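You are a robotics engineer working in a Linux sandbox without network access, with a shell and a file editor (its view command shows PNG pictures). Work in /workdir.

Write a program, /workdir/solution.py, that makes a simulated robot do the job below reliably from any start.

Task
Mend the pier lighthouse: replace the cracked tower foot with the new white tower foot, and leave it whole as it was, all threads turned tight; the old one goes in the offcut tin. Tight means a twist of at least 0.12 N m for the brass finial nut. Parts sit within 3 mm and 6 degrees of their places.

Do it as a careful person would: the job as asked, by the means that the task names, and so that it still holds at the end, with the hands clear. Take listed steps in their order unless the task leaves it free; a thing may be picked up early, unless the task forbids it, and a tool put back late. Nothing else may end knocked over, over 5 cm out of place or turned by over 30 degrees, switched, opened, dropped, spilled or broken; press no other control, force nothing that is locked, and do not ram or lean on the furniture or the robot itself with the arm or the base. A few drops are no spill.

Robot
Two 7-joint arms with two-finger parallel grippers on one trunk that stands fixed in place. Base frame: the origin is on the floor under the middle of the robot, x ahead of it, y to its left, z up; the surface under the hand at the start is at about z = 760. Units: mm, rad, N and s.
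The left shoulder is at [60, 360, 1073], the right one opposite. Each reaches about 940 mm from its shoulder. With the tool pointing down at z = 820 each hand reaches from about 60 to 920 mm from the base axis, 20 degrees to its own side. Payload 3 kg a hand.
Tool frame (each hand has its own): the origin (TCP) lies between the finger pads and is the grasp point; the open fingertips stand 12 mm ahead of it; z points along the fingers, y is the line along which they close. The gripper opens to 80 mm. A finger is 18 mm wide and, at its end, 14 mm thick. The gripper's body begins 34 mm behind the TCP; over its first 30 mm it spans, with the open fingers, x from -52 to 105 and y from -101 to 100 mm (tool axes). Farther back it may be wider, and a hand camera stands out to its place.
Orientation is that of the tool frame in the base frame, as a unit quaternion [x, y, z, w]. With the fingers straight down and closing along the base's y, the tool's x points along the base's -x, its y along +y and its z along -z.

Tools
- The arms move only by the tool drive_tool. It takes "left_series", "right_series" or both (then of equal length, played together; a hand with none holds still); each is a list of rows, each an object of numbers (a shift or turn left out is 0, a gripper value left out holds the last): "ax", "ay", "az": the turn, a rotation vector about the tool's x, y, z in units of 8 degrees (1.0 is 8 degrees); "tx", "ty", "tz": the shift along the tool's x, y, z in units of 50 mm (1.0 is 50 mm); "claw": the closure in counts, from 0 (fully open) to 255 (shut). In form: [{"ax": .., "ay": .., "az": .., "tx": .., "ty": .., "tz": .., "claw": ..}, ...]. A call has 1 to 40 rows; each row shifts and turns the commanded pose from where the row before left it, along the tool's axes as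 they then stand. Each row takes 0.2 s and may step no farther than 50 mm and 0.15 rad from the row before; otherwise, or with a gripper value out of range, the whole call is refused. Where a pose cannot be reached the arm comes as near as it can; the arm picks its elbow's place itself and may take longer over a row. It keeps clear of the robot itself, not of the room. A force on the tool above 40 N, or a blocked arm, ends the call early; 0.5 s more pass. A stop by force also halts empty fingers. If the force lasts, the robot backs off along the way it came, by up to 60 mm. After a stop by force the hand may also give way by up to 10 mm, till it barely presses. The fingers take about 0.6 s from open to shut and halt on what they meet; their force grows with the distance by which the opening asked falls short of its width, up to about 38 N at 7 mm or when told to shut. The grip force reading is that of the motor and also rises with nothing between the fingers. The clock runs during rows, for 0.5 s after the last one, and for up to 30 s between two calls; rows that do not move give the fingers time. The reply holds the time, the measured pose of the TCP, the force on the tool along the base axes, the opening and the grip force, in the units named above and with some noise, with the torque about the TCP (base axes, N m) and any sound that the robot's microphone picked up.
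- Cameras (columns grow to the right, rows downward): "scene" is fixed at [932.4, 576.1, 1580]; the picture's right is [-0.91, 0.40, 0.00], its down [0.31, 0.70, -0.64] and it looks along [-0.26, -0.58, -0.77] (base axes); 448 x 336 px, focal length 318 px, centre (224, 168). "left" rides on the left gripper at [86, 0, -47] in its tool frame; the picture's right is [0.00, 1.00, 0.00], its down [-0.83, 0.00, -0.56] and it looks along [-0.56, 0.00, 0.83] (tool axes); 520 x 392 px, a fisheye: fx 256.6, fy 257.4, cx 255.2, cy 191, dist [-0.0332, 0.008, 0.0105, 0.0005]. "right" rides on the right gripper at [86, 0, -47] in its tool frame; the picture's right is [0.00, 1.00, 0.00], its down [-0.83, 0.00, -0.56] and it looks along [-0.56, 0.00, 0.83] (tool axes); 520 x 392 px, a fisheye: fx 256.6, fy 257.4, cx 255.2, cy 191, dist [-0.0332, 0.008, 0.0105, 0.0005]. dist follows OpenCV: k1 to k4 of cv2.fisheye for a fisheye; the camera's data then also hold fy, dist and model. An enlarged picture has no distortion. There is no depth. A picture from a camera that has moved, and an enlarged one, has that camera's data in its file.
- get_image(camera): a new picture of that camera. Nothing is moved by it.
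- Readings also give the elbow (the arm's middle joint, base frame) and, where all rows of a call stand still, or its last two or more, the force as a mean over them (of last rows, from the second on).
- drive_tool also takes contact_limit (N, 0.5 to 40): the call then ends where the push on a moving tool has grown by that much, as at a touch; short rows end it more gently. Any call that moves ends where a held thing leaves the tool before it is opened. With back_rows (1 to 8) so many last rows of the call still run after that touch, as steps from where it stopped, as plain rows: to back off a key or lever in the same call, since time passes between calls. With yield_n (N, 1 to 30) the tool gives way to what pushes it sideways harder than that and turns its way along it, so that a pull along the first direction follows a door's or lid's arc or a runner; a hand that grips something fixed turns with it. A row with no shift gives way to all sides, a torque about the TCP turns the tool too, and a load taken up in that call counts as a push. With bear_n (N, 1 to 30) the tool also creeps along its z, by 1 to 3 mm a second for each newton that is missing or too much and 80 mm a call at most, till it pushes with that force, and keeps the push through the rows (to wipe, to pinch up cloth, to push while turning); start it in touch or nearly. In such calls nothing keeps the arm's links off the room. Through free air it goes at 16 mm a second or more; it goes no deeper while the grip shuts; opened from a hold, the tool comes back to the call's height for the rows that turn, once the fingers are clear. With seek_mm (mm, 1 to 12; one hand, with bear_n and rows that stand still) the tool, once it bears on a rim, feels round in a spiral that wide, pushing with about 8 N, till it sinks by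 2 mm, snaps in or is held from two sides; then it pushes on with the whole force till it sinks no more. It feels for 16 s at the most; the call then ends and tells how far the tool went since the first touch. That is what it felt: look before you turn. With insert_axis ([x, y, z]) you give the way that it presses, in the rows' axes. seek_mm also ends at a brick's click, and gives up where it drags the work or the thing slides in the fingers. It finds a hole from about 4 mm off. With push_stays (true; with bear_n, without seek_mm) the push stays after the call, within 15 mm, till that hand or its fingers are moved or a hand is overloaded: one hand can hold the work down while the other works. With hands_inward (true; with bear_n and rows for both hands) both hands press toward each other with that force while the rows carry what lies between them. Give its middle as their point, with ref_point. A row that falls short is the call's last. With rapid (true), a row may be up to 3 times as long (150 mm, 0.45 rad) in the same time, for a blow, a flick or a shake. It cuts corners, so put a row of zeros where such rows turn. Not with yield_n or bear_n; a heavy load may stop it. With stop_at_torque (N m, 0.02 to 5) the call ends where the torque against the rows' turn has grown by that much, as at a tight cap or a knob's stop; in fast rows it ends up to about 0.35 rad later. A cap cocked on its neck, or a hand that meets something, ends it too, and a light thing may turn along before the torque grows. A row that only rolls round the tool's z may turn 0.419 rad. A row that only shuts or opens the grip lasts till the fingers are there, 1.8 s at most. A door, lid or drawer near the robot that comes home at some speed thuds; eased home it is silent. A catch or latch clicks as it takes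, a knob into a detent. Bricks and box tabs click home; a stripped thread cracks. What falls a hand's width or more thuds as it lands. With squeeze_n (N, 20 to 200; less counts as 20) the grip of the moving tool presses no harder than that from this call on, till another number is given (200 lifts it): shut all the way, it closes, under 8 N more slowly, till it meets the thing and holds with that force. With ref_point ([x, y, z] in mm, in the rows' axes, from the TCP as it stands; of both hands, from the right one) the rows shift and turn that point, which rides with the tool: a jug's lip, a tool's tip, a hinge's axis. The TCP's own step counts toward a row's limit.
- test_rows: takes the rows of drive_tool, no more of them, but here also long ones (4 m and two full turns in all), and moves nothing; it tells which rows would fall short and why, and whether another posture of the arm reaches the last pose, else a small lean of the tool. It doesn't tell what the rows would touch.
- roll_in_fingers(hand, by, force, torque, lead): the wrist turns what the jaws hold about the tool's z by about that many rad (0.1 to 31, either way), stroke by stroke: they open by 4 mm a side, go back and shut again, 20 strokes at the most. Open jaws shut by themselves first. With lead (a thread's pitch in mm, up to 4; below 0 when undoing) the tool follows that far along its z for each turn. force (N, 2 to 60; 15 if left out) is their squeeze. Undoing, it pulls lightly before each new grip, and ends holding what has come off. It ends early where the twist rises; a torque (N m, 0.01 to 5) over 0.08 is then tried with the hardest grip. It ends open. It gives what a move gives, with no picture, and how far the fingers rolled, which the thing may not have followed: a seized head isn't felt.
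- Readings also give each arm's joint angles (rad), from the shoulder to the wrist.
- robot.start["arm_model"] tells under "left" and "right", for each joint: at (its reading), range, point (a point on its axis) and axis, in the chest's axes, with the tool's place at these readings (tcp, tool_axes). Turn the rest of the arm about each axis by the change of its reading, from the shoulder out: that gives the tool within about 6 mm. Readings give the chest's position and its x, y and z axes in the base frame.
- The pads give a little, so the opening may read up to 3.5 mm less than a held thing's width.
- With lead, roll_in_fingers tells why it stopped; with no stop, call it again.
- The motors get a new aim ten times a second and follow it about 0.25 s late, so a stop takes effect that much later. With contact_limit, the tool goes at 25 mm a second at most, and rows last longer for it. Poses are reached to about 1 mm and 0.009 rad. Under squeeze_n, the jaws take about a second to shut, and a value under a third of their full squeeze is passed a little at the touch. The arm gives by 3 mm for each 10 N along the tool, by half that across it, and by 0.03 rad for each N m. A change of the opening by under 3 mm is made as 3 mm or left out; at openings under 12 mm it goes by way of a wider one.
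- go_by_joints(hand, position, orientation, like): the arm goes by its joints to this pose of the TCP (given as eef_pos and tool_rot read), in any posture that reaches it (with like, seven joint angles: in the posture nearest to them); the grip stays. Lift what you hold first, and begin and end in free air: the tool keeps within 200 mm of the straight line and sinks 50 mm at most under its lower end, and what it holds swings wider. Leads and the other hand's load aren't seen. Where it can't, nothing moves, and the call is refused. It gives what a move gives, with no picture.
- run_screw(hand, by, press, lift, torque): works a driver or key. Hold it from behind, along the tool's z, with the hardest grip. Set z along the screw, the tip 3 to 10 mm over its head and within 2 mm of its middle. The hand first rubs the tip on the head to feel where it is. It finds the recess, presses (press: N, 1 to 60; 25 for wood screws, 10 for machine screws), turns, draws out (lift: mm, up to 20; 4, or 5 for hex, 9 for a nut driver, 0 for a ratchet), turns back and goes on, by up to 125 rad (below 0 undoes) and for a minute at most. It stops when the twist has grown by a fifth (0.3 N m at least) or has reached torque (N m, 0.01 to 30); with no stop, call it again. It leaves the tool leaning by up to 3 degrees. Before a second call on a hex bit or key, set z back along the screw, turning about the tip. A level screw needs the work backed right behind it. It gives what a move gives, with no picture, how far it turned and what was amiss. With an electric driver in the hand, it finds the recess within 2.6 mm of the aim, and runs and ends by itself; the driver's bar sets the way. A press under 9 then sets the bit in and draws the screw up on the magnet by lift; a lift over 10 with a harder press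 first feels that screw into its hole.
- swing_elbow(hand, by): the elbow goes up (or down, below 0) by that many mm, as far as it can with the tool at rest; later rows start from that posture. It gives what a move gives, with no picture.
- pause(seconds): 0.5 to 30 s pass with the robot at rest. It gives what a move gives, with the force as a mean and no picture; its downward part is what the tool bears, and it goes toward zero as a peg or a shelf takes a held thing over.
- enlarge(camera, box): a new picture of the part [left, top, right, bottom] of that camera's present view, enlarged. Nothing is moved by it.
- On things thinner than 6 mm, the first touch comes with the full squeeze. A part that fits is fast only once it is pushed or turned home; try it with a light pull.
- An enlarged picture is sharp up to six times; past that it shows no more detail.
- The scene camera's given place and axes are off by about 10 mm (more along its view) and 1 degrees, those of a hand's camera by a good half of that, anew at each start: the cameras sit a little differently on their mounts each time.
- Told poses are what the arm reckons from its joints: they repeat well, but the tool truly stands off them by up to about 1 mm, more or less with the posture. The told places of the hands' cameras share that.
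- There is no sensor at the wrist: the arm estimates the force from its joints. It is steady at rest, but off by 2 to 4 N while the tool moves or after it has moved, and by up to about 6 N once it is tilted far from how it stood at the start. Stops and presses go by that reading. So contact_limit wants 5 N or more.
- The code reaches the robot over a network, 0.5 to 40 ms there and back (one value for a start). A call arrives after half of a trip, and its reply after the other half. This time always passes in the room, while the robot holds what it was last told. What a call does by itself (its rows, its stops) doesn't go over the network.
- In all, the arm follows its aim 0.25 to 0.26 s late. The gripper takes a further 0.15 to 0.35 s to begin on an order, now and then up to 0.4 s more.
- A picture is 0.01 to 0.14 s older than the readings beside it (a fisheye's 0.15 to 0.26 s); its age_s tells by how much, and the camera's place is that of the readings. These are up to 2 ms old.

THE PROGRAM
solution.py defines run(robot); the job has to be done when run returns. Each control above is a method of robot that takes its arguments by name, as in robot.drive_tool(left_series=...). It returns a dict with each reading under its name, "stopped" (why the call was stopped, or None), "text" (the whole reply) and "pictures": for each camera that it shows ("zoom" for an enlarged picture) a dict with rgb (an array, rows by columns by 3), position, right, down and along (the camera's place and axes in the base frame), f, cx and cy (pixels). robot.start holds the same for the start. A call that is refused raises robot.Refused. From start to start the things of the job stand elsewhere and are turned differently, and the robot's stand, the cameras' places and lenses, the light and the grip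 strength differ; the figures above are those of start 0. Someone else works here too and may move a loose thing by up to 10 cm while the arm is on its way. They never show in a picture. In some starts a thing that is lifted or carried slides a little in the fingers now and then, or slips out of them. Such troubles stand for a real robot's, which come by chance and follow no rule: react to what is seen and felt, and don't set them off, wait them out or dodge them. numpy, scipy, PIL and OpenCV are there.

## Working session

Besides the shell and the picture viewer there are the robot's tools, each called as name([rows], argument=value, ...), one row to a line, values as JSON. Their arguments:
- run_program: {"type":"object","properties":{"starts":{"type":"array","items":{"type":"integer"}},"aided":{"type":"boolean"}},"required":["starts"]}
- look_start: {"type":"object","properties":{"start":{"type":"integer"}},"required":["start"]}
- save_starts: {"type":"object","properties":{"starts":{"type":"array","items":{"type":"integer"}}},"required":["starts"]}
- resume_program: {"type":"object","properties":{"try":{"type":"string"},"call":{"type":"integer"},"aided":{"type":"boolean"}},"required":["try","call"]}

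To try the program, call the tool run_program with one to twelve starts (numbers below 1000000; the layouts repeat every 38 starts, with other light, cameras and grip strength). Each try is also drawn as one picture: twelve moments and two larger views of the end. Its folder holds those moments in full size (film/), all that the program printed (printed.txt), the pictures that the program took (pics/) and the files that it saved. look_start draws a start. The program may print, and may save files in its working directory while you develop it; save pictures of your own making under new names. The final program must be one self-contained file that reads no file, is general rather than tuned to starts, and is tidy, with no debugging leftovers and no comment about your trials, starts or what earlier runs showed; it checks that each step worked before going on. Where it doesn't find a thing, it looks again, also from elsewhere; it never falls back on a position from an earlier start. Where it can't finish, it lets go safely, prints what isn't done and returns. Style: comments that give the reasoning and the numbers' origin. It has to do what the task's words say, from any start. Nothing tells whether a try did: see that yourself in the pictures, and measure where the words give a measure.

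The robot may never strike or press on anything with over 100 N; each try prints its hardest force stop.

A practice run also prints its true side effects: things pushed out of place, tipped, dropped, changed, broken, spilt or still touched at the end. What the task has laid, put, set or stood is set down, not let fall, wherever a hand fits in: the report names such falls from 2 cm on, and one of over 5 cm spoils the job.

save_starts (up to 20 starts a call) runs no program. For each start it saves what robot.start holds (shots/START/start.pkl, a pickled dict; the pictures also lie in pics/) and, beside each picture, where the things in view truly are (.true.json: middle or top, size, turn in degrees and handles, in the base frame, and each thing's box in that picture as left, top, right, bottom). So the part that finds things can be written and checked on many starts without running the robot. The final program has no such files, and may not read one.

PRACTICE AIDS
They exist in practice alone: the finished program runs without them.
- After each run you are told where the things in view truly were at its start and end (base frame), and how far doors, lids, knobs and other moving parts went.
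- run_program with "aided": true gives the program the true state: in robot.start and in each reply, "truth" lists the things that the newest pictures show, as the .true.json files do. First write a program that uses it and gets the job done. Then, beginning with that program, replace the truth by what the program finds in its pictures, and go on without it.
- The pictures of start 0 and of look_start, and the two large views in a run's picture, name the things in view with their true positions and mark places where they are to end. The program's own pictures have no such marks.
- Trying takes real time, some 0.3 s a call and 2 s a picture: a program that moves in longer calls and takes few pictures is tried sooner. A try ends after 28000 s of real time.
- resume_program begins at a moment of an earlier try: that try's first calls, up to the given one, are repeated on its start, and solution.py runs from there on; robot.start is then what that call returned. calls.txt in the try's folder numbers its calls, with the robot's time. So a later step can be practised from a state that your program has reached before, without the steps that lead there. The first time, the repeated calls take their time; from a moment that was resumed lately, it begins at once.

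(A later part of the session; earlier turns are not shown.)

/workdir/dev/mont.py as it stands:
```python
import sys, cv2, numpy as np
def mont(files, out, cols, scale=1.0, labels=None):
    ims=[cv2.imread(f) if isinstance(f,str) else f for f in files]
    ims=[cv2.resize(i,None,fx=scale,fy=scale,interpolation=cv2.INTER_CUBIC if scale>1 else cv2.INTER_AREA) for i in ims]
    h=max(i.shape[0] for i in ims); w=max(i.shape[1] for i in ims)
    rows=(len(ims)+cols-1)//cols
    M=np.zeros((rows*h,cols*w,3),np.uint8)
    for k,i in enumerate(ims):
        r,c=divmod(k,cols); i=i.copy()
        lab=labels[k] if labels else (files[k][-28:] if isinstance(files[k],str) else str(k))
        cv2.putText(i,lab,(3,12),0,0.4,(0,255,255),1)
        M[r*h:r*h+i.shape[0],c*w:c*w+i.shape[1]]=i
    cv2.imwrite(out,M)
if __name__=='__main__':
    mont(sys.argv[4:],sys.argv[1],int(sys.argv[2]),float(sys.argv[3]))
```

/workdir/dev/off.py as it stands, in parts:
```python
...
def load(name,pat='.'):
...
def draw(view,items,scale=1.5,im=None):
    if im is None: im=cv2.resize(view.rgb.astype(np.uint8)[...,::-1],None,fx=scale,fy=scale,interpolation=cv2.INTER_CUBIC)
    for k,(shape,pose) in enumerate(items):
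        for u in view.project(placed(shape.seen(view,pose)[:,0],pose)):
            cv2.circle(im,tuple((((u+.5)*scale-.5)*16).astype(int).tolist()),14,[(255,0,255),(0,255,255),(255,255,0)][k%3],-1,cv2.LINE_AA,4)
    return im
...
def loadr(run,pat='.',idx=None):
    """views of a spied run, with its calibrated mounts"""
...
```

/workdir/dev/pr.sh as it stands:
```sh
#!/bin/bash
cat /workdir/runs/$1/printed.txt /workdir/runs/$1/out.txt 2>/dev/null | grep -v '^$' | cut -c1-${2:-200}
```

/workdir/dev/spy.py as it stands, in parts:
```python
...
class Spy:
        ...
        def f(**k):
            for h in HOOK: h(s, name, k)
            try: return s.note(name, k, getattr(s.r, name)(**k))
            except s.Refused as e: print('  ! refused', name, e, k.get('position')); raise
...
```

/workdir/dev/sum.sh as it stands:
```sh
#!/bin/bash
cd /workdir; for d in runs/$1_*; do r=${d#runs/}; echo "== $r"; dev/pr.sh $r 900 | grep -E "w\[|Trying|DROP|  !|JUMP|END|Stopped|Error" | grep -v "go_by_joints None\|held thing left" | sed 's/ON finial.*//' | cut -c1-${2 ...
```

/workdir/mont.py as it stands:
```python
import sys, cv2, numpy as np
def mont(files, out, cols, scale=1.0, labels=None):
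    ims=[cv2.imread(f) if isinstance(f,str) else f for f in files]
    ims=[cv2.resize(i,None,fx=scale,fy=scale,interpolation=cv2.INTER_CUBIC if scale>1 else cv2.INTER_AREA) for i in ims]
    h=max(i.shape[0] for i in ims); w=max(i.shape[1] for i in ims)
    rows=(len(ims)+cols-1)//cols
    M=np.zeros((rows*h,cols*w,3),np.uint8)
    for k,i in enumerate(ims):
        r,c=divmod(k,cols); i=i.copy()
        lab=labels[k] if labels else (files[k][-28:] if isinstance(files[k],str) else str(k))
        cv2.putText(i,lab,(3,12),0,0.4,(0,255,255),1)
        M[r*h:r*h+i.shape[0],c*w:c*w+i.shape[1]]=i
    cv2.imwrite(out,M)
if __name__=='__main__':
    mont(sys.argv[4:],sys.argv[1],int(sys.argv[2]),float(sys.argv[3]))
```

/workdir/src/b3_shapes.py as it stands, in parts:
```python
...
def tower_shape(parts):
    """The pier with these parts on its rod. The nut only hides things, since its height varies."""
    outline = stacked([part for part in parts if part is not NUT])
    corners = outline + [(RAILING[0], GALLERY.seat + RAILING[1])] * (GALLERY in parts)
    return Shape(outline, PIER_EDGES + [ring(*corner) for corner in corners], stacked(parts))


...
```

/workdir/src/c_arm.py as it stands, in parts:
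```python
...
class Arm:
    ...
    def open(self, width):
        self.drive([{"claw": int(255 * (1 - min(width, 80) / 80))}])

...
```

run_program(starts=[208,209,210,211,213,215,217,218,219,220,225,227], aided=true)

```text
start 208: the program ran to its end; ended at 850 s after 582 calls; force stops 0; side effects: none; picture: runs/025_start208/film.png
truly, at the start (base frame, mm): model pier middle [641.0, -89.0, 832.0], turned -105.0 degrees; white tower foot middle [603.0, 8.0, 778.0], turned -79.0 degrees; red tower top middle [641.0, -89.0, 833.0], turned -105.0 degrees; black gallery middle [641.0, -89.0, 856.0], turned -105.0 degrees; yellow lantern middle [641.0, -89.0, 869.0], turned -105.0 degrees; green roof middle [641.0, -89.0, 888.0], turned -105.0 degrees; brass finial nut middle [641.0, -89.0, 906.0], turned -105.0 degrees; cracked tower foot middle [641.0, -89.0, 800.0], turned -105.0 degrees; offcut tin top [700.0, -560.0, 761.0], turned -90.0 degrees; cork sanding block middle [640.0, -400.0, 772.0], turned -82.0 degrees; frigate hull middle [630.0, 190.0, 769.0], turned -93.0 degrees; tiny jet middle [640.0, -228.0, 764.0], turned -90.0 degrees; spare runner middle [640.0, -230.0, 762.0], turned -90.0 degrees; destroyer hull middle [700.0, 200.0, 769.0], turned -78.0 degrees
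truly, at the end (base frame, mm): model pier middle [641.0, -89.0, 832.0], turned -105.0 degrees; white tower foot middle [641.0, -89.0, 800.0], turned -45.0 degrees; red tower top middle [641.0, -89.0, 833.0], turned -107.0 degrees; black gallery middle [641.0, -89.0, 856.0], turned -110.0 degrees; yellow lantern middle [640.0, -89.0, 869.0], turned -103.0 degrees; green roof middle [640.0, -89.0, 888.0], turned -104.0 degrees; brass finial nut middle [641.0, -89.0, 906.0], turned -38.0 degrees; cracked tower foot middle [702.0, -559.0, 782.0], turned 85.0 degrees; offcut tin top [700.0, -560.0, 761.0], turned -90.0 degrees; cork sanding block middle [640.0, -400.0, 772.0], turned -82.0 degrees; blue detail brush middle [655.0, 419.0, 763.0], turned -93.0 degrees; dusting brush middle [615.0, -570.0, 776.0], turned -87.0 degrees; red paint brush middle [695.0, 429.0, 763.0], turned -86.0 degrees
truly, parts that move: middle table drawer slides from 0 (shut) to 310 (open) mm: 0 at the start, 0 to 0 on the way, 0 at the end; right table drawer slides from 0 (shut) to 310 (open) mm: 0 at the start, 0 to 0 on the way, 0 at the end; booklet cover turns from 0 (shut) to 180 (open) degrees: -0 at the start, -0 to -0 on the way, -0 at the end; dial turns from 0 (shut) to 355 (open) degrees: 0 at the start, 0 to 0 on the way, 0 at the end

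start 209: the program ran to its end; ended at 896 s after 627 calls; force stops 0; side effects: none; picture: runs/025_start209/film.png
truly, at the start (base frame, mm): model pier middle [473.0, -31.0, 832.0], turned -75.0 degrees; white tower foot middle [540.0, 5.0, 778.0], turned -88.0 degrees; red tower top middle [473.0, -31.0, 833.0], turned -75.0 degrees; black gallery middle [473.0, -31.0, 856.0], turned -75.0 degrees; yellow lantern middle [473.0, -31.0, 869.0], turned -75.0 degrees; green roof middle [473.0, -31.0, 888.0], turned -75.0 degrees; brass finial nut middle [473.0, -31.0, 906.0], turned -75.0 degrees; cracked tower foot middle [473.0, -31.0, 800.0], turned -75.0 degrees; offcut tin top [600.0, -560.0, 761.0], turned -90.0 degrees; cork sanding block middle [540.0, -400.0, 772.0], turned -82.0 degrees; tiny jet middle [540.0, -228.0, 764.0], turned -90.0 degrees; spare runner middle [540.0, -230.0, 762.0], turned -90.0 degrees; offcut tin middle [600.0, -560.0, 774.0], turned -96.0 degrees; dusting brush middle [515.0, -570.0, 776.0], turned -87.0 degrees; frigate hull middle [530.0, 190.0, 769.0], turned -93.0 degrees; destroyer hull middle [600.0, 200.0, 769.0], turned -78.0 degrees
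truly, at the end (base frame, mm): model pier middle [473.0, -31.0, 832.0], turned -75.0 degrees; white tower foot middle [472.0, -31.0, 800.0], turned 44.0 degrees; red tower top middle [473.0, -31.0, 833.0], turned -75.0 degrees; black gallery middle [473.0, -31.0, 856.0], turned -75.0 degrees; yellow lantern middle [473.0, -31.0, 869.0], turned -75.0 degrees; green roof middle [472.0, -31.0, 888.0], turned -75.0 degrees; brass finial nut middle [473.0, -31.0, 906.0], turned -21.0 degrees; cracked tower foot middle [599.0, -560.0, 782.0], turned -78.0 degrees; offcut tin top [600.0, -560.0, 761.0], turned -90.0 degrees; cork sanding block middle [540.0, -400.0, 772.0], turned -82.0 degrees; blue detail brush middle [555.0, 419.0, 763.0], turned -93.0 degrees; dusting brush middle [515.0, -570.0, 776.0], turned -87.0 degrees; red paint brush middle [595.0, 429.0, 763.0], turned -86.0 degrees; offcut tin middle [600.0, -560.0, 774.0], turned -96.0 degrees; tiny jet middle [540.0, -228.0, 764.0], turned -90.0 degrees; spare runner middle [540.0, -230.0, 762.0], turned -90.0 degrees
truly, parts that move: middle table drawer slides from 0 (shut) to 310 (open) mm: 0 at the start, 0 to 0 on the way, 0 at the end; right table drawer slides from 0 (shut) to 310 (open) mm: 0 at the start, 0 to 0 on the way, 0 at the end; kitchen scale tare button slides from 0 (shut) to 2 (open) mm: -0 at the start, -0 to -0 on the way, -0 at the end; left table drawer slides from 0 (shut) to 310 (open) mm: 0 at the start, 0 to 0 on the way, 0 at the end; booklet cover turns from 0 (shut) to 180 (open) degrees: -0 at the start, -0 to -0 on the way, -0 at the end; dial turns from 0 (shut) to 355 (open) degrees: 0 at the start, 0 to 0 on the way, 0 at the end

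start 210: the program ran to its end; ended at 834 s after 551 calls; force stops 0; side effects: none; picture: runs/025_start210/film.png
truly, at the start (base frame, mm): model pier middle [700.0, -59.0, 832.0], turned -72.0 degrees; white tower foot middle [598.0, 53.0, 778.0], turned -79.0 degrees; red tower top middle [700.0, -59.0, 833.0], turned -72.0 degrees; black gallery middle [700.0, -59.0, 856.0], turned -72.0 degrees; yellow lantern middle [700.0, -59.0, 869.0], turned -72.0 degrees; green roof middle [700.0, -59.0, 888.0], turned -72.0 degrees; brass finial nut middle [700.0, -59.0, 906.0], turned -72.0 degrees; cracked tower foot middle [700.0, -59.0, 800.0], turned -72.0 degrees; offcut tin top [650.0, -560.0, 761.0], turned -90.0 degrees; frigate hull middle [580.0, 190.0, 769.0], turned -93.0 degrees; destroyer hull middle [650.0, 200.0, 769.0], turned -78.0 degrees; cork sanding block middle [590.0, -400.0, 772.0], turned -82.0 degrees; tug hull middle [735.0, 200.0, 770.0], turned -85.0 degrees; tiny jet middle [590.0, -228.0, 764.0], turned -90.0 degrees; spare runner middle [590.0, -230.0, 762.0], turned -90.0 degrees
truly, at the end (base frame, mm): model pier middle [700.0, -59.0, 832.0], turned -71.0 degrees; white tower foot middle [700.0, -59.0, 800.0], turned -71.0 degrees; red tower top middle [700.0, -59.0, 833.0], turned -71.0 degrees; black gallery middle [700.0, -59.0, 856.0], turned -71.0 degrees; yellow lantern middle [700.0, -59.0, 869.0], turned -72.0 degrees; green roof middle [700.0, -59.0, 888.0], turned -76.0 degrees; brass finial nut middle [700.0, -59.0, 906.0], turned -76.0 degrees; cracked tower foot middle [650.0, -560.0, 782.0], turned -151.0 degrees; offcut tin top [650.0, -560.0, 761.0], turned -90.0 degrees; cork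 sanding block middle [590.0, -400.0, 772.0], turned -82.0 degrees; blue detail brush middle [605.0, 419.0, 763.0], turned -93.0 degrees; dusting brush middle [565.0, -570.0, 776.0], turned -87.0 degrees; red paint brush middle [645.0, 429.0, 763.0], turned -86.0 degrees; offcut tin middle [650.0, -560.0, 774.0], turned -96.0 degrees; tiny jet middle [590.0, -228.0, 764.0], turned -90.0 degrees; spare runner middle [590.0, -230.0, 762.0], turned -90.0 degrees
truly, parts that move: middle table drawer slides from 0 (shut) to 310 (open) mm: 0 at the start, 0 to 0 on the way, 0 at the end; booklet cover turns from 0 (shut) to 180 (open) degrees: -0 at the start, -0 to -0 on the way, -0 at the end; dial turns from 0 (shut) to 355 (open) degrees: 0 at the start, 0 to 0 on the way, 0 at the end

start 211: the program ran to its end; ended at 819 s after 576 calls; force stops 0; side effects: none; picture: runs/025_start211/film.png
truly, at the start (base frame, mm): model pier middle [416.0, -113.0, 832.0], turned -128.0 degrees; white tower foot middle [528.0, -112.0, 778.0], turned -106.0 degrees; red tower top middle [416.0, -113.0, 833.0], turned -128.0 degrees; black gallery middle [416.0, -113.0, 856.0], turned -128.0 degrees; yellow lantern middle [416.0, -113.0, 869.0], turned -128.0 degrees; green roof middle [416.0, -113.0, 888.0], turned -128.0 degrees; brass finial nut middle [416.0, -113.0, 906.0], turned -128.0 degrees; cracked tower foot middle [416.0, -113.0, 800.0], turned -128.0 degrees; offcut tin top [600.0, -610.0, 761.0], turned -90.0 degrees; frigate hull middle [530.0, 140.0, 769.0], turned -93.0 degrees; destroyer hull middle [600.0, 150.0, 769.0], turned -78.0 degrees; cork sanding block middle [540.0, -450.0, 772.0], turned -82.0 degrees
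truly, at the end (base frame, mm): model pier middle [416.0, -114.0, 832.0], turned -128.0 degrees; white tower foot middle [416.0, -114.0, 800.0], turned -128.0 degrees; red tower top middle [416.0, -114.0, 833.0], turned -128.0 degrees; black gallery middle [416.0, -114.0, 856.0], turned -128.0 degrees; yellow lantern middle [415.0, -114.0, 869.0], turned -128.0 degrees; green roof middle [415.0, -114.0, 888.0], turned -128.0 degrees; brass finial nut middle [416.0, -114.0, 906.0], turned -68.0 degrees; cracked tower foot middle [599.0, -609.0, 782.0], turned -132.0 degrees; offcut tin top [600.0, -610.0, 761.0], turned -90.0 degrees; cork sanding block middle [540.0, -450.0, 772.0], turned -82.0 degrees; blue detail brush middle [555.0, 369.0, 763.0], turned -93.0 degrees; red paint brush middle [595.0, 379.0, 763.0], turned -86.0 degrees; tiny jet middle [540.0, -278.0, 764.0], turned -90.0 degrees; spare runner middle [540.0, -280.0, 762.0], turned -90.0 degrees; dusting brush middle [515.0, -620.0, 776.0], turned -87.0 degrees; offcut tin middle [600.0, -610.0, 774.0], turned -96.0 degrees
truly, parts that move: kitchen scale tare button slides from 0 (shut) to 2 (open) mm: -0 at the start, -0 to -0 on the way, -0 at the end; left table drawer slides from 0 (shut) to 310 (open) mm: 0 at the start, 0 to 0 on the way, 0 at the end; middle table drawer slides from 0 (shut) to 310 (open) mm: 0 at the start, 0 to 0 on the way, 0 at the end; right table drawer slides from 0 (shut) to 310 (open) mm: 0 at the start, 0 to 0 on the way, 0 at the end; booklet cover turns from 0 (shut) to 180 (open) degrees: -0 at the start, -0 to -0 on the way, -0 at the end; dial turns from 0 (shut) to 355 (open) degrees: 0 at the start, 0 to 0 on the way, 0 at the end

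start 213: the program ran to its end; ended at 616 s after 525 calls; force stops 0; side effects: none; picture: runs/025_start213/film.png
truly, at the start (base frame, mm): model pier middle [474.0, -55.0, 832.0], turned -49.0 degrees; white tower foot middle [523.0, 52.0, 778.0], turned -78.0 degrees; red tower top middle [474.0, -55.0, 833.0], turned -49.0 degrees; black gallery middle [474.0, -55.0, 856.0], turned -49.0 degrees; yellow lantern middle [474.0, -55.0, 869.0], turned -49.0 degrees; green roof middle [474.0, -55.0, 888.0], turned -49.0 degrees; brass finial nut middle [474.0, -55.0, 906.0], turned -49.0 degrees; cracked tower foot middle [474.0, -55.0, 800.0], turned -49.0 degrees; offcut tin top [600.0, -560.0, 761.0], turned -90.0 degrees; frigate hull middle [530.0, 190.0, 769.0], turned -93.0 degrees; destroyer hull middle [600.0, 200.0, 769.0], turned -78.0 degrees; cork sanding block middle [540.0, -400.0, 772.0], turned -82.0 degrees; tug hull middle [685.0, 200.0, 770.0], turned -85.0 degrees; tiny jet middle [540.0, -228.0, 764.0], turned -90.0 degrees; spare runner middle [540.0, -230.0, 762.0], turned -90.0 degrees; offcut tin middle [600.0, -560.0, 774.0], turned -96.0 degrees
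truly, at the end (base frame, mm): model pier middle [476.0, -53.0, 832.0], turned -48.0 degrees; white tower foot middle [640.0, -259.0, 778.0], turned -108.0 degrees; red tower top middle [439.0, -280.0, 775.0], turned -48.0 degrees; black gallery middle [398.0, 120.0, 768.0], turned -46.0 degrees; yellow lantern middle [320.0, -140.0, 772.0], turned -48.0 degrees; green roof middle [419.0, -199.0, 767.0], turned -48.0 degrees; brass finial nut middle [341.0, 21.0, 770.0], turned 53.0 degrees; cracked tower foot middle [602.0, -559.0, 782.0], turned -39.0 degrees; offcut tin top [600.0, -560.0, 761.0], turned -90.0 degrees; tiny jet middle [540.0, -228.0, 764.0], turned -90.0 degrees; spare runner middle [540.0, -230.0, 762.0], turned -90.0 degrees; cork sanding block middle [540.0, -400.0, 772.0], turned -82.0 degrees; booklet cover middle [814.0, -320.0, 763.0], turned to -0.0 degrees (shut 0.0, open 180.0); instruction booklet middle [814.0, -320.0, 761.0], turned -91.0 degrees; stubby thick light offcut middle [840.0, -288.0, 765.0], turned -90.0 degrees; thin dark sprue rod middle [842.0, -265.0, 764.0], turned -90.0 degrees
truly, parts that move: kitchen scale tare button slides from 0 (shut) to 2 (open) mm: -0 at the start, -0 to -0 on the way, -0 at the end; middle table drawer slides from 0 (shut) to 310 (open) mm: 0 at the start, 0 to 0 on the way, 0 at the end; dial turns from 0 (shut) to 355 (open) degrees: 0 at the start, 0 to 0 on the way, 0 at the end; booklet cover turns from 0 (shut) to 180 (open) degrees: -0 at the start, -0 to -0 on the way, -0 at the end; right table drawer slides from 0 (shut) to 310 (open) mm: 0 at the start, 0 to 0 on the way, 0 at the end; left table drawer slides from 0 (shut) to 310 (open) mm: 0 at the start, 0 to 0 on the way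, 0 at the end

start 215: the program ran to its end; ended at 854 s after 580 calls; force stops 0; side effects: none; picture: runs/025_start215/film.png
truly, at the start (base frame, mm): model pier middle [432.0, -187.0, 832.0], turned -128.0 degrees; white tower foot middle [581.0, -99.0, 778.0], turned -116.0 degrees; red tower top middle [432.0, -187.0, 833.0], turned -128.0 degrees; black gallery middle [432.0, -187.0, 856.0], turned -128.0 degrees; yellow lantern middle [432.0, -187.0, 869.0], turned -128.0 degrees; green roof middle [432.0, -187.0, 888.0], turned -128.0 degrees; brass finial nut middle [432.0, -187.0, 906.0], turned -128.0 degrees; cracked tower foot middle [432.0, -187.0, 800.0], turned -128.0 degrees; offcut tin top [650.0, -610.0, 761.0], turned -90.0 degrees; tiny jet middle [590.0, -278.0, 764.0], turned -90.0 degrees; spare runner middle [590.0, -280.0, 762.0], turned -90.0 degrees; cork sanding block middle [590.0, -450.0, 772.0], turned -82.0 degrees; dusting brush middle [565.0, -620.0, 776.0], turned -87.0 degrees; frigate hull middle [580.0, 140.0, 769.0], turned -93.0 degrees; destroyer hull middle [650.0, 150.0, 769.0], turned -78.0 degrees; offcut tin middle [650.0, -610.0, 774.0], turned -96.0 degrees
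truly, at the end (base frame, mm): model pier middle [432.0, -187.0, 832.0], turned -161.0 degrees; white tower foot middle [433.0, -187.0, 800.0], turned -158.0 degrees; red tower top middle [433.0, -187.0, 833.0], turned -161.0 degrees; black gallery middle [433.0, -187.0, 856.0], turned -161.0 degrees; yellow lantern middle [433.0, -187.0, 869.0], turned -161.0 degrees; green roof middle [432.0, -187.0, 888.0], turned -169.0 degrees; brass finial nut middle [432.0, -187.0, 906.0], turned -82.0 degrees; cracked tower foot middle [651.0, -609.0, 782.0], turned 27.0 degrees; offcut tin top [650.0, -610.0, 761.0], turned -90.0 degrees; cork sanding block middle [590.0, -450.0, 772.0], turned -82.0 degrees; blue detail brush middle [605.0, 369.0, 763.0], turned -93.0 degrees; tiny jet middle [590.0, -278.0, 764.0], turned -90.0 degrees; spare runner middle [590.0, -280.0, 762.0], turned -90.0 degrees; red paint brush middle [645.0, 379.0, 763.0], turned -86.0 degrees; dusting brush middle [565.0, -620.0, 776.0], turned -87.0 degrees
truly, parts that move: middle table drawer slides from 0 (shut) to 310 (open) mm: 0 at the start, 0 to 0 on the way, 0 at the end; right table drawer slides from 0 (shut) to 310 (open) mm: 0 at the start, 0 to 0 on the way, 0 at the end; dial turns from 0 (shut) to 355 (open) degrees: 0 at the start, 0 to 0 on the way, 0 at the end

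start 217: the program ran to its end; ended at 805 s after 552 calls; force stops 0; side effects: none; picture: runs/025_start217/film.png
truly, at the start (base frame, mm): model pier middle [362.0, -174.0, 832.0], turned -157.0 degrees; white tower foot middle [535.0, -57.0, 778.0], turned -113.0 degrees; red tower top middle [362.0, -174.0, 833.0], turned -157.0 degrees; black gallery middle [362.0, -174.0, 856.0], turned -157.0 degrees; yellow lantern middle [362.0, -174.0, 869.0], turned -157.0 degrees; green roof middle [362.0, -174.0, 888.0], turned -157.0 degrees; brass finial nut middle [362.0, -174.0, 906.0], turned -157.0 degrees; cracked tower foot middle [362.0, -174.0, 800.0], turned -157.0 degrees; offcut tin top [600.0, -660.0, 761.0], turned -90.0 degrees; frigate hull middle [530.0, 90.0, 769.0], turned -93.0 degrees; cork sanding block middle [540.0, -500.0, 772.0], turned -82.0 degrees; destroyer hull middle [600.0, 100.0, 769.0], turned -78.0 degrees; tiny jet middle [540.0, -328.0, 764.0], turned -90.0 degrees; spare runner middle [540.0, -330.0, 762.0], turned -90.0 degrees; middle table drawer middle [417.0, -130.0, 654.0], slid to 0.0 (shut 0.0, open 310.0); dusting brush middle [515.0, -670.0, 776.0], turned -87.0 degrees
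truly, at the end (base frame, mm): model pier middle [362.0, -174.0, 832.0], turned -157.0 degrees; white tower foot middle [362.0, -174.0, 800.0], turned -98.0 degrees; red tower top middle [362.0, -174.0, 833.0], turned -157.0 degrees; black gallery middle [362.0, -174.0, 856.0], turned -157.0 degrees; yellow lantern middle [362.0, -174.0, 869.0], turned -157.0 degrees; green roof middle [362.0, -174.0, 888.0], turned -160.0 degrees; brass finial nut middle [362.0, -174.0, 906.0], turned -82.0 degrees; cracked tower foot middle [602.0, -659.0, 782.0], turned -148.0 degrees; offcut tin top [600.0, -660.0, 761.0], turned -90.0 degrees; cork sanding block middle [540.0, -500.0, 772.0], turned -82.0 degrees; tiny jet middle [540.0, -328.0, 764.0], turned -90.0 degrees; spare runner middle [540.0, -330.0, 762.0], turned -90.0 degrees; blue detail brush middle [555.0, 319.0, 763.0], turned -93.0 degrees; red paint brush middle [595.0, 329.0, 763.0], turned -86.0 degrees; dusting brush middle [515.0, -670.0, 776.0], turned -87.0 degrees; offcut tin middle [600.0, -660.0, 774.0], turned -96.0 degrees
truly, parts that move: middle table drawer slides from 0 (shut) to 310 (open) mm: 0 at the start, 0 to 0 on the way, 0 at the end; right table drawer slides from 0 (shut) to 310 (open) mm: 0 at the start, 0 to 0 on the way, 0 at the end; booklet cover turns from 0 (shut) to 180 (open) degrees: -0 at the start, -0 to -0 on the way, -0 at the end; dial turns from 0 (shut) to 355 (open) degrees: 0 at the start, 0 to 0 on the way, 0 at the end

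start 218: the program ran to its end; ended at 850 s after 582 calls; force stops 0; side effects: none; picture: runs/025_start218/film.png
truly, at the start (base frame, mm): model pier middle [475.0, -74.0, 832.0], turned -42.0 degrees; white tower foot middle [546.0, 17.0, 778.0], turned -71.0 degrees; red tower top middle [475.0, -74.0, 833.0], turned -42.0 degrees; black gallery middle [475.0, -74.0, 856.0], turned -42.0 degrees; yellow lantern middle [475.0, -74.0, 869.0], turned -42.0 degrees; green roof middle [475.0, -74.0, 888.0], turned -42.0 degrees; brass finial nut middle [475.0, -74.0, 906.0], turned -42.0 degrees; cracked tower foot middle [475.0, -74.0, 800.0], turned -42.0 degrees; offcut tin top [600.0, -610.0, 761.0], turned -90.0 degrees; cork sanding block middle [540.0, -450.0, 772.0], turned -82.0 degrees; tiny jet middle [540.0, -278.0, 764.0], turned -90.0 degrees; spare runner middle [540.0, -280.0, 762.0], turned -90.0 degrees; frigate hull middle [530.0, 140.0, 769.0], turned -93.0 degrees; destroyer hull middle [600.0, 150.0, 769.0], turned -78.0 degrees; offcut tin middle [600.0, -610.0, 774.0], turned -96.0 degrees; dusting brush middle [515.0, -620.0, 776.0], turned -87.0 degrees
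truly, at the end (base frame, mm): model pier middle [475.0, -75.0, 832.0], turned -42.0 degrees; white tower foot middle [475.0, -75.0, 800.0], turned -163.0 degrees; red tower top middle [475.0, -75.0, 833.0], turned -41.0 degrees; black gallery middle [475.0, -75.0, 856.0], turned -42.0 degrees; yellow lantern middle [475.0, -75.0, 869.0], turned -38.0 degrees; green roof middle [475.0, -75.0, 888.0], turned -33.0 degrees; brass finial nut middle [475.0, -75.0, 906.0], turned -35.0 degrees; cracked tower foot middle [599.0, -608.0, 782.0], turned -17.0 degrees; offcut tin top [600.0, -610.0, 761.0], turned -90.0 degrees; cork sanding block middle [540.0, -450.0, 772.0], turned -82.0 degrees; blue detail brush middle [555.0, 369.0, 763.0], turned -93.0 degrees; red paint brush middle [595.0, 379.0, 763.0], turned -86.0 degrees; tiny jet middle [540.0, -278.0, 764.0], turned -90.0 degrees; spare runner middle [540.0, -280.0, 762.0], turned -90.0 degrees; dusting brush middle [515.0, -620.0, 776.0], turned -87.0 degrees; offcut tin middle [600.0, -610.0, 774.0], turned -96.0 degrees
truly, parts that move: middle table drawer slides from 0 (shut) to 310 (open) mm: 0 at the start, 0 to 0 on the way, 0 at the end; booklet cover turns from 0 (shut) to 180 (open) degrees: -0 at the start, -0 to -0 on the way, -0 at the end; kitchen scale tare button slides from 0 (shut) to 2 (open) mm: -0 at the start, -0 to -0 on the way, -0 at the end; left table drawer slides from 0 (shut) to 310 (open) mm: 0 at the start, 0 to 0 on the way, 0 at the end; dial turns from 0 (shut) to 355 (open) degrees: 0 at the start, 0 to 0 on the way, 0 at the end; right table drawer slides from 0 (shut) to 310 (open) mm: 0 at the start, 0 to 0 on the way, 0 at the end

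start 219: the program ran to its end; ended at 878 s after 602 calls; force stops 0; side effects: none; picture: runs/025_start219/film.png
truly, at the start (base frame, mm): model pier middle [497.0, -17.0, 832.0], turned -121.0 degrees; white tower foot middle [593.0, -17.0, 778.0], turned -118.0 degrees; red tower top middle [497.0, -17.0, 833.0], turned -121.0 degrees; black gallery middle [497.0, -17.0, 856.0], turned -121.0 degrees; yellow lantern middle [497.0, -17.0, 869.0], turned -121.0 degrees; green roof middle [497.0, -17.0, 888.0], turned -121.0 degrees; brass finial nut middle [497.0, -17.0, 906.0], turned -121.0 degrees; cracked tower foot middle [497.0, -17.0, 800.0], turned -121.0 degrees; offcut tin top [700.0, -560.0, 761.0], turned -90.0 degrees; cork sanding block middle [640.0, -400.0, 772.0], turned -82.0 degrees; tiny jet middle [640.0, -228.0, 764.0], turned -90.0 degrees; spare runner middle [640.0, -230.0, 762.0], turned -90.0 degrees; frigate hull middle [630.0, 190.0, 769.0], turned -93.0 degrees
truly, at the end (base frame, mm): model pier middle [498.0, -17.0, 832.0], turned 148.0 degrees; white tower foot middle [497.0, -17.0, 800.0], turned 148.0 degrees; red tower top middle [498.0, -17.0, 833.0], turned 163.0 degrees; black gallery middle [497.0, -17.0, 856.0], turned 146.0 degrees; yellow lantern middle [497.0, -17.0, 869.0], turned 149.0 degrees; green roof middle [498.0, -17.0, 888.0], turned 154.0 degrees; brass finial nut middle [498.0, -17.0, 906.0], turned 154.0 degrees; cracked tower foot middle [702.0, -559.0, 782.0], turned 52.0 degrees; offcut tin top [700.0, -560.0, 761.0], turned -90.0 degrees; cork sanding block middle [640.0, -400.0, 772.0], turned -82.0 degrees; blue detail brush middle [655.0, 419.0, 763.0], turned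 -93.0 degrees; dusting brush middle [615.0, -570.0, 776.0], turned -87.0 degrees; red paint brush middle [695.0, 429.0, 763.0], turned -86.0 degrees
truly, parts that move: middle table drawer slides from 0 (shut) to 310 (open) mm: 0 at the start, 0 to 0 on the way, 0 at the end; right table drawer slides from 0 (shut) to 310 (open) mm: 0 at the start, 0 to 0 on the way, 0 at the end; left table drawer slides from 0 (shut) to 310 (open) mm: 0 at the start, 0 to 0 on the way, 0 at the end; dial turns from 0 (shut) to 355 (open) degrees: 0 at the start, 0 to 0 on the way, 0 at the end

start 220: the program ran to its end; ended at 846 s after 575 calls; force stops 0; side effects: none; picture: runs/025_start220/film.png
truly, at the start (base frame, mm): model pier middle [473.0, -74.0, 832.0], turned -89.0 degrees; white tower foot middle [546.0, 35.0, 778.0], turned -82.0 degrees; red tower top middle [473.0, -74.0, 833.0], turned -89.0 degrees; black gallery middle [473.0, -74.0, 856.0], turned -89.0 degrees; yellow lantern middle [473.0, -74.0, 869.0], turned -89.0 degrees; green roof middle [473.0, -74.0, 888.0], turned -89.0 degrees; brass finial nut middle [473.0, -74.0, 906.0], turned -89.0 degrees; cracked tower foot middle [473.0, -74.0, 800.0], turned -89.0 degrees; offcut tin top [600.0, -560.0, 761.0], turned -90.0 degrees; cork sanding block middle [540.0, -400.0, 772.0], turned -82.0 degrees; dusting brush middle [515.0, -570.0, 776.0], turned -87.0 degrees; destroyer hull middle [600.0, 200.0, 769.0], turned -78.0 degrees; frigate hull middle [530.0, 190.0, 769.0], turned -93.0 degrees; tug hull middle [685.0, 200.0, 770.0], turned -85.0 degrees; offcut tin middle [600.0, -560.0, 774.0], turned -96.0 degrees
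truly, at the end (base frame, mm): model pier middle [474.0, -75.0, 832.0], turned -89.0 degrees; white tower foot middle [474.0, -75.0, 800.0], turned -149.0 degrees; red tower top middle [474.0, -75.0, 833.0], turned -89.0 degrees; black gallery middle [474.0, -75.0, 856.0], turned -89.0 degrees; yellow lantern middle [474.0, -75.0, 869.0], turned -89.0 degrees; green roof middle [474.0, -75.0, 888.0], turned -89.0 degrees; brass finial nut middle [474.0, -75.0, 906.0], turned 22.0 degrees; cracked tower foot middle [601.0, -559.0, 782.0], turned 1.0 degrees; offcut tin top [600.0, -560.0, 761.0], turned -90.0 degrees; cork sanding block middle [540.0, -400.0, 772.0], turned -82.0 degrees; blue detail brush middle [555.0, 419.0, 763.0], turned -93.0 degrees; dusting brush middle [515.0, -570.0, 776.0], turned -87.0 degrees; red paint brush middle [595.0, 429.0, 763.0], turned -86.0 degrees; offcut tin middle [600.0, -560.0, 774.0], turned -96.0 degrees; tiny jet middle [540.0, -228.0, 764.0], turned -90.0 degrees; spare runner middle [540.0, -230.0, 762.0], turned -90.0 degrees
truly, parts that move: kitchen scale tare button slides from 0 (shut) to 2 (open) mm: -0 at the start, -0 to -0 on the way, -0 at the end; right table drawer slides from 0 (shut) to 310 (open) mm: 0 at the start, 0 to 0 on the way, 0 at the end; booklet cover turns from 0 (shut) to 180 (open) degrees: -0 at the start, -0 to -0 on the way, -0 at the end; dial turns from 0 (shut) to 355 (open) degrees: 0 at the start, 0 to 0 on the way, 0 at the end; middle table drawer slides from 0 (shut) to 310 (open) mm: 0 at the start, 0 to 0 on the way, 0 at the end

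start 225: the program ran to its end; ended at 838 s after 560 calls; force stops 0; side effects: none; picture: runs/025_start225/film.png
truly, at the start (base frame, mm): model pier middle [383.0, -166.0, 832.0], turned -120.0 degrees; white tower foot middle [494.0, -46.0, 778.0], turned -91.0 degrees; red tower top middle [383.0, -166.0, 833.0], turned -120.0 degrees; black gallery middle [383.0, -166.0, 856.0], turned -120.0 degrees; yellow lantern middle [383.0, -166.0, 869.0], turned -120.0 degrees; green roof middle [383.0, -166.0, 888.0], turned -120.0 degrees; brass finial nut middle [383.0, -166.0, 906.0], turned -120.0 degrees; cracked tower foot middle [383.0, -166.0, 800.0], turned -120.0 degrees; offcut tin top [600.0, -660.0, 761.0], turned -90.0 degrees; frigate hull middle [530.0, 90.0, 769.0], turned -93.0 degrees
truly, at the end (base frame, mm): model pier middle [383.0, -167.0, 832.0], turned -120.0 degrees; white tower foot middle [383.0, -167.0, 800.0], turned -120.0 degrees; red tower top middle [383.0, -167.0, 833.0], turned -124.0 degrees; black gallery middle [383.0, -167.0, 856.0], turned -124.0 degrees; yellow lantern middle [383.0, -167.0, 869.0], turned -123.0 degrees; green roof middle [383.0, -167.0, 888.0], turned -123.0 degrees; brass finial nut middle [383.0, -167.0, 906.0], turned -118.0 degrees; cracked tower foot middle [600.0, -659.0, 782.0], turned -172.0 degrees; offcut tin top [600.0, -660.0, 761.0], turned -90.0 degrees; cork sanding block middle [540.0, -500.0, 772.0], turned -82.0 degrees; tiny jet middle [540.0, -328.0, 764.0], turned -90.0 degrees; spare runner middle [540.0, -330.0, 762.0], turned -90.0 degrees; blue detail brush middle [555.0, 319.0, 763.0], turned -93.0 degrees; red paint brush middle [595.0, 329.0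, 763.0], turned -86.0 degrees; dusting brush middle [515.0, -670.0, 776.0], turned -87.0 degrees; offcut tin middle [600.0, -660.0, 774.0], turned -96.0 degrees
truly, parts that move: left table drawer slides from 0 (shut) to 310 (open) mm: 0 at the start, 0 to 0 on the way, 0 at the end; middle table drawer slides from 0 (shut) to 310 (open) mm: 0 at the start, 0 to 0 on the way, 0 at the end; right table drawer slides from 0 (shut) to 310 (open) mm: 0 at the start, 0 to 0 on the way, 0 at the end; booklet cover turns from 0 (shut) to 180 (open) degrees: -0 at the start, -0 to -0 on the way, -0 at the end; dial turns from 0 (shut) to 355 (open) degrees: 0 at the start, 0 to 0 on the way, 0 at the end

start 227: the program ran to its end; ended at 910 s after 611 calls; force stops 0; side effects: none; picture: runs/025_start227/film.png
truly, at the start (base frame, mm): model pier middle [801.0, -138.0, 832.0], turned 152.0 degrees; white tower foot middle [947.0, -214.0, 778.0], turned 113.0 degrees; red tower top middle [801.0, -138.0, 833.0], turned 152.0 degrees; black gallery middle [801.0, -138.0, 856.0], turned 152.0 degrees; yellow lantern middle [801.0, -138.0, 869.0], turned 152.0 degrees; green roof middle [801.0, -138.0, 888.0], turned 152.0 degrees; brass finial nut middle [801.0, -138.0, 906.0], turned 152.0 degrees; cracked tower foot middle [801.0, -138.0, 800.0], turned 152.0 degrees; offcut tin top [850.0, 310.0, 761.0], turned 90.0 degrees; model aircraft carrier middle [465.0, -204.0, 856.0], turned 90.0 degrees; tiny wide-winged bomber middle [553.0, -220.0, 788.0], turned 90.0 degrees; tiny swept-wing attack jet middle [556.0, -278.0, 786.0], turned 89.0 degrees; tiny mid-size delta jet middle [555.0, -309.0, 786.0], turned 90.0 degrees;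 ship nameplate middle [534.0, -206.0, 786.0], turned 90.0 degrees; aircraft sprue middle [576.0, -256.0, 778.0], turned 90.0 degrees; tiny folded-wing radar plane middle [595.0, -203.0, 772.0], turned 90.0 degrees
truly, at the end (base frame, mm): model pier middle [802.0, -138.0, 832.0], turned 152.0 degrees; white tower foot middle [801.0, -138.0, 800.0], turned 94.0 degrees; red tower top middle [802.0, -137.0, 833.0], turned 152.0 degrees; black gallery middle [802.0, -137.0, 856.0], turned 152.0 degrees; yellow lantern middle [802.0, -137.0, 869.0], turned 152.0 degrees; green roof middle [802.0, -138.0, 888.0], turned 154.0 degrees; brass finial nut middle [802.0, -138.0, 906.0], turned -114.0 degrees; cracked tower foot middle [850.0, 307.0, 782.0], turned -62.0 degrees; offcut tin top [850.0, 310.0, 761.0], turned 90.0 degrees; dial middle [580.0, 410.0, 808.0], turned to 0.0 degrees (shut 0.0, open 355.0); kitchen timer middle [580.0, 410.0, 777.0], turned 90.0 degrees; tiny mid-size delta jet middle [555.0, -309.0, 786.0], turned 90.0 degrees; model aircraft carrier middle [465.0, -204.0, 856.0], turned 90.0 degrees; wooden display base middle [450.0, -219.0, 775.0], turned 90.0 degrees; masking tape middle [600.0, 550.0, 772.0], turned 90.0 degrees; aircraft sprue middle [576.0, -256.0, 778.0], turned 90.0 degrees
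truly, parts that move: dial turns from 0 (shut) to 355 (open) degrees: 0 at the start, 0 to 0 on the way, 0 at the end; kitchen scale tare button slides from 0 (shut) to 2 (open) mm: -0 at the start, -0 to -0 on the way, -0 at the end; booklet cover turns from 0 (shut) to 180 (open) degrees: -0 at the start, -0 to -0 on the way, -0 at the end
```

```bash
cd /workdir; dev/sum.sh 025 170; dev/pr.sh 025_start213 120 | grep -A14 "slipped" | head -40; dev/pr.sh 025_start213 120 | grep -c find_part;  for s in 215 219; do dev/pr.sh 025_start$s | head -5; done
```

```text
== 025_start208
  ** JUMP 273 put_on/take/pick/grasp/approach:new foot white tower foot [603.0, 8.0, 778.0] [565. -62. 778.] 0
Trying again: the new foot wasn't where it had been.
w[-167/-106] w[160/-106] w[125/-106] w[91/-106] w[75/-106 T] w[67/-108 T] w[67/-109 T] 557 822.6 
582 850.1 END 67/-105 pier [0. 0.] 0.0 mod [0, -5, 2]
== 025_start209
  ** JUMP 427 put_on/take/pick/grasp:finial nut brass finial nut [340.0, 20.0, 770.0] [284.  50. 770.] 0
  ** JUMP 428 put_on/take/pick/grasp:finial nut brass finial nut [284.0, 50.0, 770.0] [257.  65. 770.] 0
Trying again: the fingers missed the finial nut.
w[-165/-75] w[161/-75] w[127/-75] w[94/-75] w[81/-76 T] w[66/-76 T] w[55/-85 T] 602 866.5 
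627 895.8 END 54/-75 pier [0. 0.] 0.0 mod [-1, 0, 0]
== 025_start210
w[111/-73] w[76/-73] w[45/-75] w[22/-75 T] w[10/-75 T] w[-5/-71 T] 526 805.7 
551 834.3 END -5/-71 pier [0. 0.] 1.0 mod [0, 0, -1]
== 025_start211
w[-160/-133] w[166/-133] w[132/-133] w[99/-134] w[86/-135 T] w[71/-142 T] w[60/-139 T] 551 789.9 
576 819.0 END 60/-128 pier [ 0. -1.] 0.0 mod [0, 0, 0]
== 025_start213
  ** JUMP 266 put_on/take/pick/grasp/approach:new foot white tower foot [523.0, 52.0, 778.0] [536. -22. 778.] 0
Trying again: the new foot wasn't where it had been.
  ! refused go_by_joints it found no way there; nothing moved [317.06518147559456, 334.0516521409937, 1030.0]
Stopped: the lighthouse is nowhere to be seen. Not done: put on the new foot, put on the red tower top, put on the gallery, put on the lantern, put on the roof, put on th
== 025_start215
Trying again: the cracked foot slipped out of the fingers.
w[-154/-128] w[171/-128] w[137/-129] w[105/-131] w[88/-131 T] w[79/-135 T] w[78/-166 T] 555 826.8 
580 854.3 END 79/-161 pier [0. 0.] -33.0 mod [3, 0, 0]
== 025_start217
w[-157/-157] w[168/-157] w[133/-157] w[99/-157] w[94/-157 T] w[84/-156 T] w[74/-153 T] 527 778.1 
552 805.0 END 75/-157 pier [0. 0.] 0.0 mod [-1, 0, 0]
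== 025_start218
  ** JUMP 327 put_on/take/pick/grasp/approach:gallery black gallery [339.0, -160.0, 768.0] [ 281. -152.  768.] 0
  ** JUMP 328 put_on/take/pick/grasp/watch_part:gallery black gallery [281.0, -152.0, 768.0] [ 272. -151.  768.] 0
Trying again: the gallery wasn't where it had been.
w[136/-42] w[102/-42] w[68/-42] w[34/-42] w[24/-42 T] w[6/-46 T] w[6/-51 T] 557 821.3 
582 850.0 END 7/-42 pier [ 0. -1.] 0.0 mod [-1, 0, 4]
== 025_start219
w[133/-120] w[99/-120] w[66/-122] w[33/-123] w[23/-147] w[25/-147 T] w[18/173] w[18/169 T] w[13/153 T] w[7/147 T] 577 850.8 
602 878.0 END 6/148 pier [1. 0.] 269.0 mod [0, -2, 1]
== 025_start220
  ** JUMP 293 put_on/take/pick/grasp/approach:red tower top red tower top [321.0, -120.0, 775.0] [267. -90. 775.] 0
Trying again: the red tower top wasn't where it had been.
w[-124/-89] w[-156/-88] w[171/-89] w[137/-89] w[114/-91 T] w[112/-99 T] w[111/-118 T] 550 815.9 
575 845.9 END 111/-89 pier [ 1. -1.] 0.0 mod [0, 0, 0]
== 025_start225
w[140/-122] w[106/-122] w[72/-122] w[38/-123] w[23/-123 T] w[5/-119 T] w[3/-118 T] 534 807.8 
560 838.0 END 2/-120 pier [ 0. -1.] 0.0 mod [0, -4, -3]
== 025_start227
w[-144/146] w[-179/146] w[147/146] w[119/146] w[107/146 T] w[99/130 T] w[95/127 T] 586 880.7 
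611 910.2 END 94/152 pier [1. 0.] 0.0 mod [2, 0, 0]
2
 10  23.0   fit find_oblong [ 434. -183.  761.   52.    0.] 0.47
 28  44.8 calibrated right [-2.52 -0.48  1.97  0.69 -0.6   0.18] [ 431.95 -186.58  760.     52.18    0.  ]
 37  61.6   fit find_oblong [ 651. -609.  760.  -96.    0.] 0.62
 45  69.9   fit find_part [581. -98. 761.  -8.  -0.] 0.67
 45  69.9 found new foot [581. -98. 761.  -8.  -0.] [ 581.  -99.  760. -116.    0.]
 10  22.3   fit find_oblong [509. -12. 757.  58.   0.] 0.50
 28  44.3 calibrated right [-3.72 -5.63 -7.01  0.61 -0.21 -0.33] [497.15 -16.44 760.    58.67   0.  ]
 37  62.8   fit find_oblong [ 700. -559.  760.  -96.    0.] 0.53
 45  71.1   fit find_part [523.  21. 768. 149.  94.] 0.22
 47  72.3   fit find_part [680. 114. 785.   8.  84.] 0.12
```

```bash
cd /workdir/dev && ./pr.sh 025_start213 120 | grep -A24 "Trying" | head -30; OMP_NUM_THREADS=1 python3 - <<'E'
from off import *
for r in ('025_start215','025_start219'):
    L=pickle.load(open('/workdir/runs/%s/log.pkl'%r,'rb')); F=pickle.load(open('/workdir/runs/%s/fits.pkl'%r,'rb'))
    w=[i for i,l in enumerate(L) if l[4]=='roll_in_fingers']
    print(r,[(f[0],f[2][:9],round(f[3][3]*57.3),round(L[f[0]][3]['model pier']['yaw'])%180,round(float(f[4]),2)) for f in F if f[0]>w[3] and f[1]!='height_on_rod'])
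    print([(i,L[i-1][2]['right_ft_force'][2],L[i][1]['fingers rolled'],L[i-1][3]['model pier']['yaw'],L[i][3]['model pier']['yaw']) for i in w], L[w[0]-1][2]['right_grasp_force'])
V=loadr('025_start213','find_tower',range(266,300)); print([(v.i,v.cam) for v in V])
F=pickle.load(open('/workdir/runs/025_start213/fits.pkl','rb')); ims=[]
for v in V[:6]:
    ims.append(cv2.resize(draw(v,[(tower_shape([]),f[3]) for f in F if f[0]==v.i],1),(480,400)))
cv2.imwrite('/workdir/v/a.png',np.vstack([np.hstack(ims[:3]),np.hstack(ims[3:6])]))
E
```

```text
Trying again: the new foot wasn't where it had been.
277 410.1   fit find_oblong [469. -48. 760. -46.   0.] 0.07
279 411.1   fit find_oblong [ 423. -188.  760.  -61.    0.] 0.04
281 412.2   fit find_oblong [ 795. -241.  760.   -1.    0.] 0.37
289 418.6   fit find_part [536. -22. 761. -24.  -1.] 0.74
289 418.6 found new foot [536. -22. 761. -24.  -1.] [536. -22. 760. -78.   0.]
293 428.9 at put_on/take/pick/grasp/approach:new foot [536. -22. 790.] 0 j4 1.44
303 442.9 at put_on/thread/approach:new foot [ 795. -241.  812.] 138 j4 1.70
305 443.6   fit watch_tower [ 798. -246.  760.   -2.    0.] 0.07
312 452.4   fit find_oblong [ 816. -279.  760.  -91.    0.] 0.19
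314 453.4   fit find_oblong [ 660. -680.  760.    3.    0.] 0.15
316 454.4   fit find_oblong [926. -44. 760. -76.   0.] 0.17
318 455.4   fit find_oblong [ 842. -763.  760.    1.    0.] 0.12
320 456.4   fit find_oblong [1077.  106.  760.  -73.    0.] 0.17
322 457.5   fit find_oblong [529. 107. 760. -92.   0.] 0.02
324 458.5   fit find_oblong [1068.  473.  760.   -4.    0.] 0.24
326 459.5   fit find_oblong [613. 161. 760.  73.   0.] 0.05
332 465.1   fit find_oblong [ 818. -283.  760.  -91.    0.] 0.15
334 466.1   fit find_oblong [500. -98. 760.  -1.   0.] 0.07
336 467.1   fit find_oblong [1007. -177.  760.  -19.    0.] 0.12
338 468.2   fit find_oblong [ 453. -236.  760.   65.    0.] 0.09
340 469.3   fit find_oblong [988. 529. 760. -43.   0.] 0.25
342 470.2   fit find_oblong [197. 256. 760.  40.   0.] 0.03
344 471.3   fit find_oblong [1012. -684.  760.   53.    0.] 0.06
346 472.2   fit find_oblong [532. 410. 760.  70.   0.] 0.02
025_start215 [(530, 'put_on/ti', 49, 49, 0.61), (537, 'put_on/ti', 49, 49, 0.61), (545, 'put_on/ti', 44, 45, 0.62), (553, 'put_on/ti', 47, 14, 0.5), (559, 'put_back/', 47, 14, 0.51), (566, 'put_back/', 51, 19, 0.5), (578, 'withdraw/', 19, 19, 0.48)]
[(505, 0.9, 0.593, -129.0, -128.0), (512, -0.7, 0.593, -128.0, -128.0), (519, -1.1, 0.593, -128.0, -129.0), (526, 0.0, 0.593, -129.0, -131.0), (533, -0.1, 0.035, -131.0, -131.0), (541, 0.6, 0.017, -133.0, -135.0), (549, 0.3, 0.332, -150.0, -166.0)] 25.2
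025_start219 [(530, 'put_on/ti', 57, 57, 0.55), (537, 'put_on/ti', 57, 33, 0.49), (544, 'put_on/ti', 57, 33, 0.49), (552, 'put_on/ti', 51, 173, 0.45), (559, 'put_on/ti', 57, 169, 0.45), (567, 'put_on/ti', 60, 153, 0.43), (575, 'put_on/ti', 58, 147, 0.44), (581, 'put_back/', 58, 147, 0.43), (588, 'put_back/', 59, 148, 0.44), (600, 'withdraw/', -32, 148, 0.48)]
[(505, 0.7, 0.593, -120.0, -120.0), (512, 1.2, 0.593, -120.0, -120.0), (519, -0.3, 0.593, -120.0, -122.0), (526, 0.6, 0.593, -122.0, -123.0), (533, -1.2, 0.593, -123.0, -147.0), (540, 0.8, 0.035, -147.0, -147.0), (548, -1.0, 0.593, -155.0, 173.0), (555, 0.0, 0.035, 173.0, 169.0), (563, 0.6, 0.017, 158.0, 153.0), (571, 1.5, 0.017, 147.0, 147.0)] 36.7
[(275, 'right'), (277, 'zoom'), (279, 'zoom'), (281, 'zoom')]Traceback (most recent call last):
  File "<stdin>", line 11, in <module>
    return _nx.concatenate(arrs, 0, dtype=dtype, casting=casting)
           ~~~~~~~~~~~~~~~^^^^^^^^^^^^^^^^^^^^^^^^^^^^^^^^^^^^^^^
ValueError: all the input array dimensions except for the concatenation axis must match exactly, but along dimension 1, the array at index 0 has size 1440 and the array at index 1 has size 480
```

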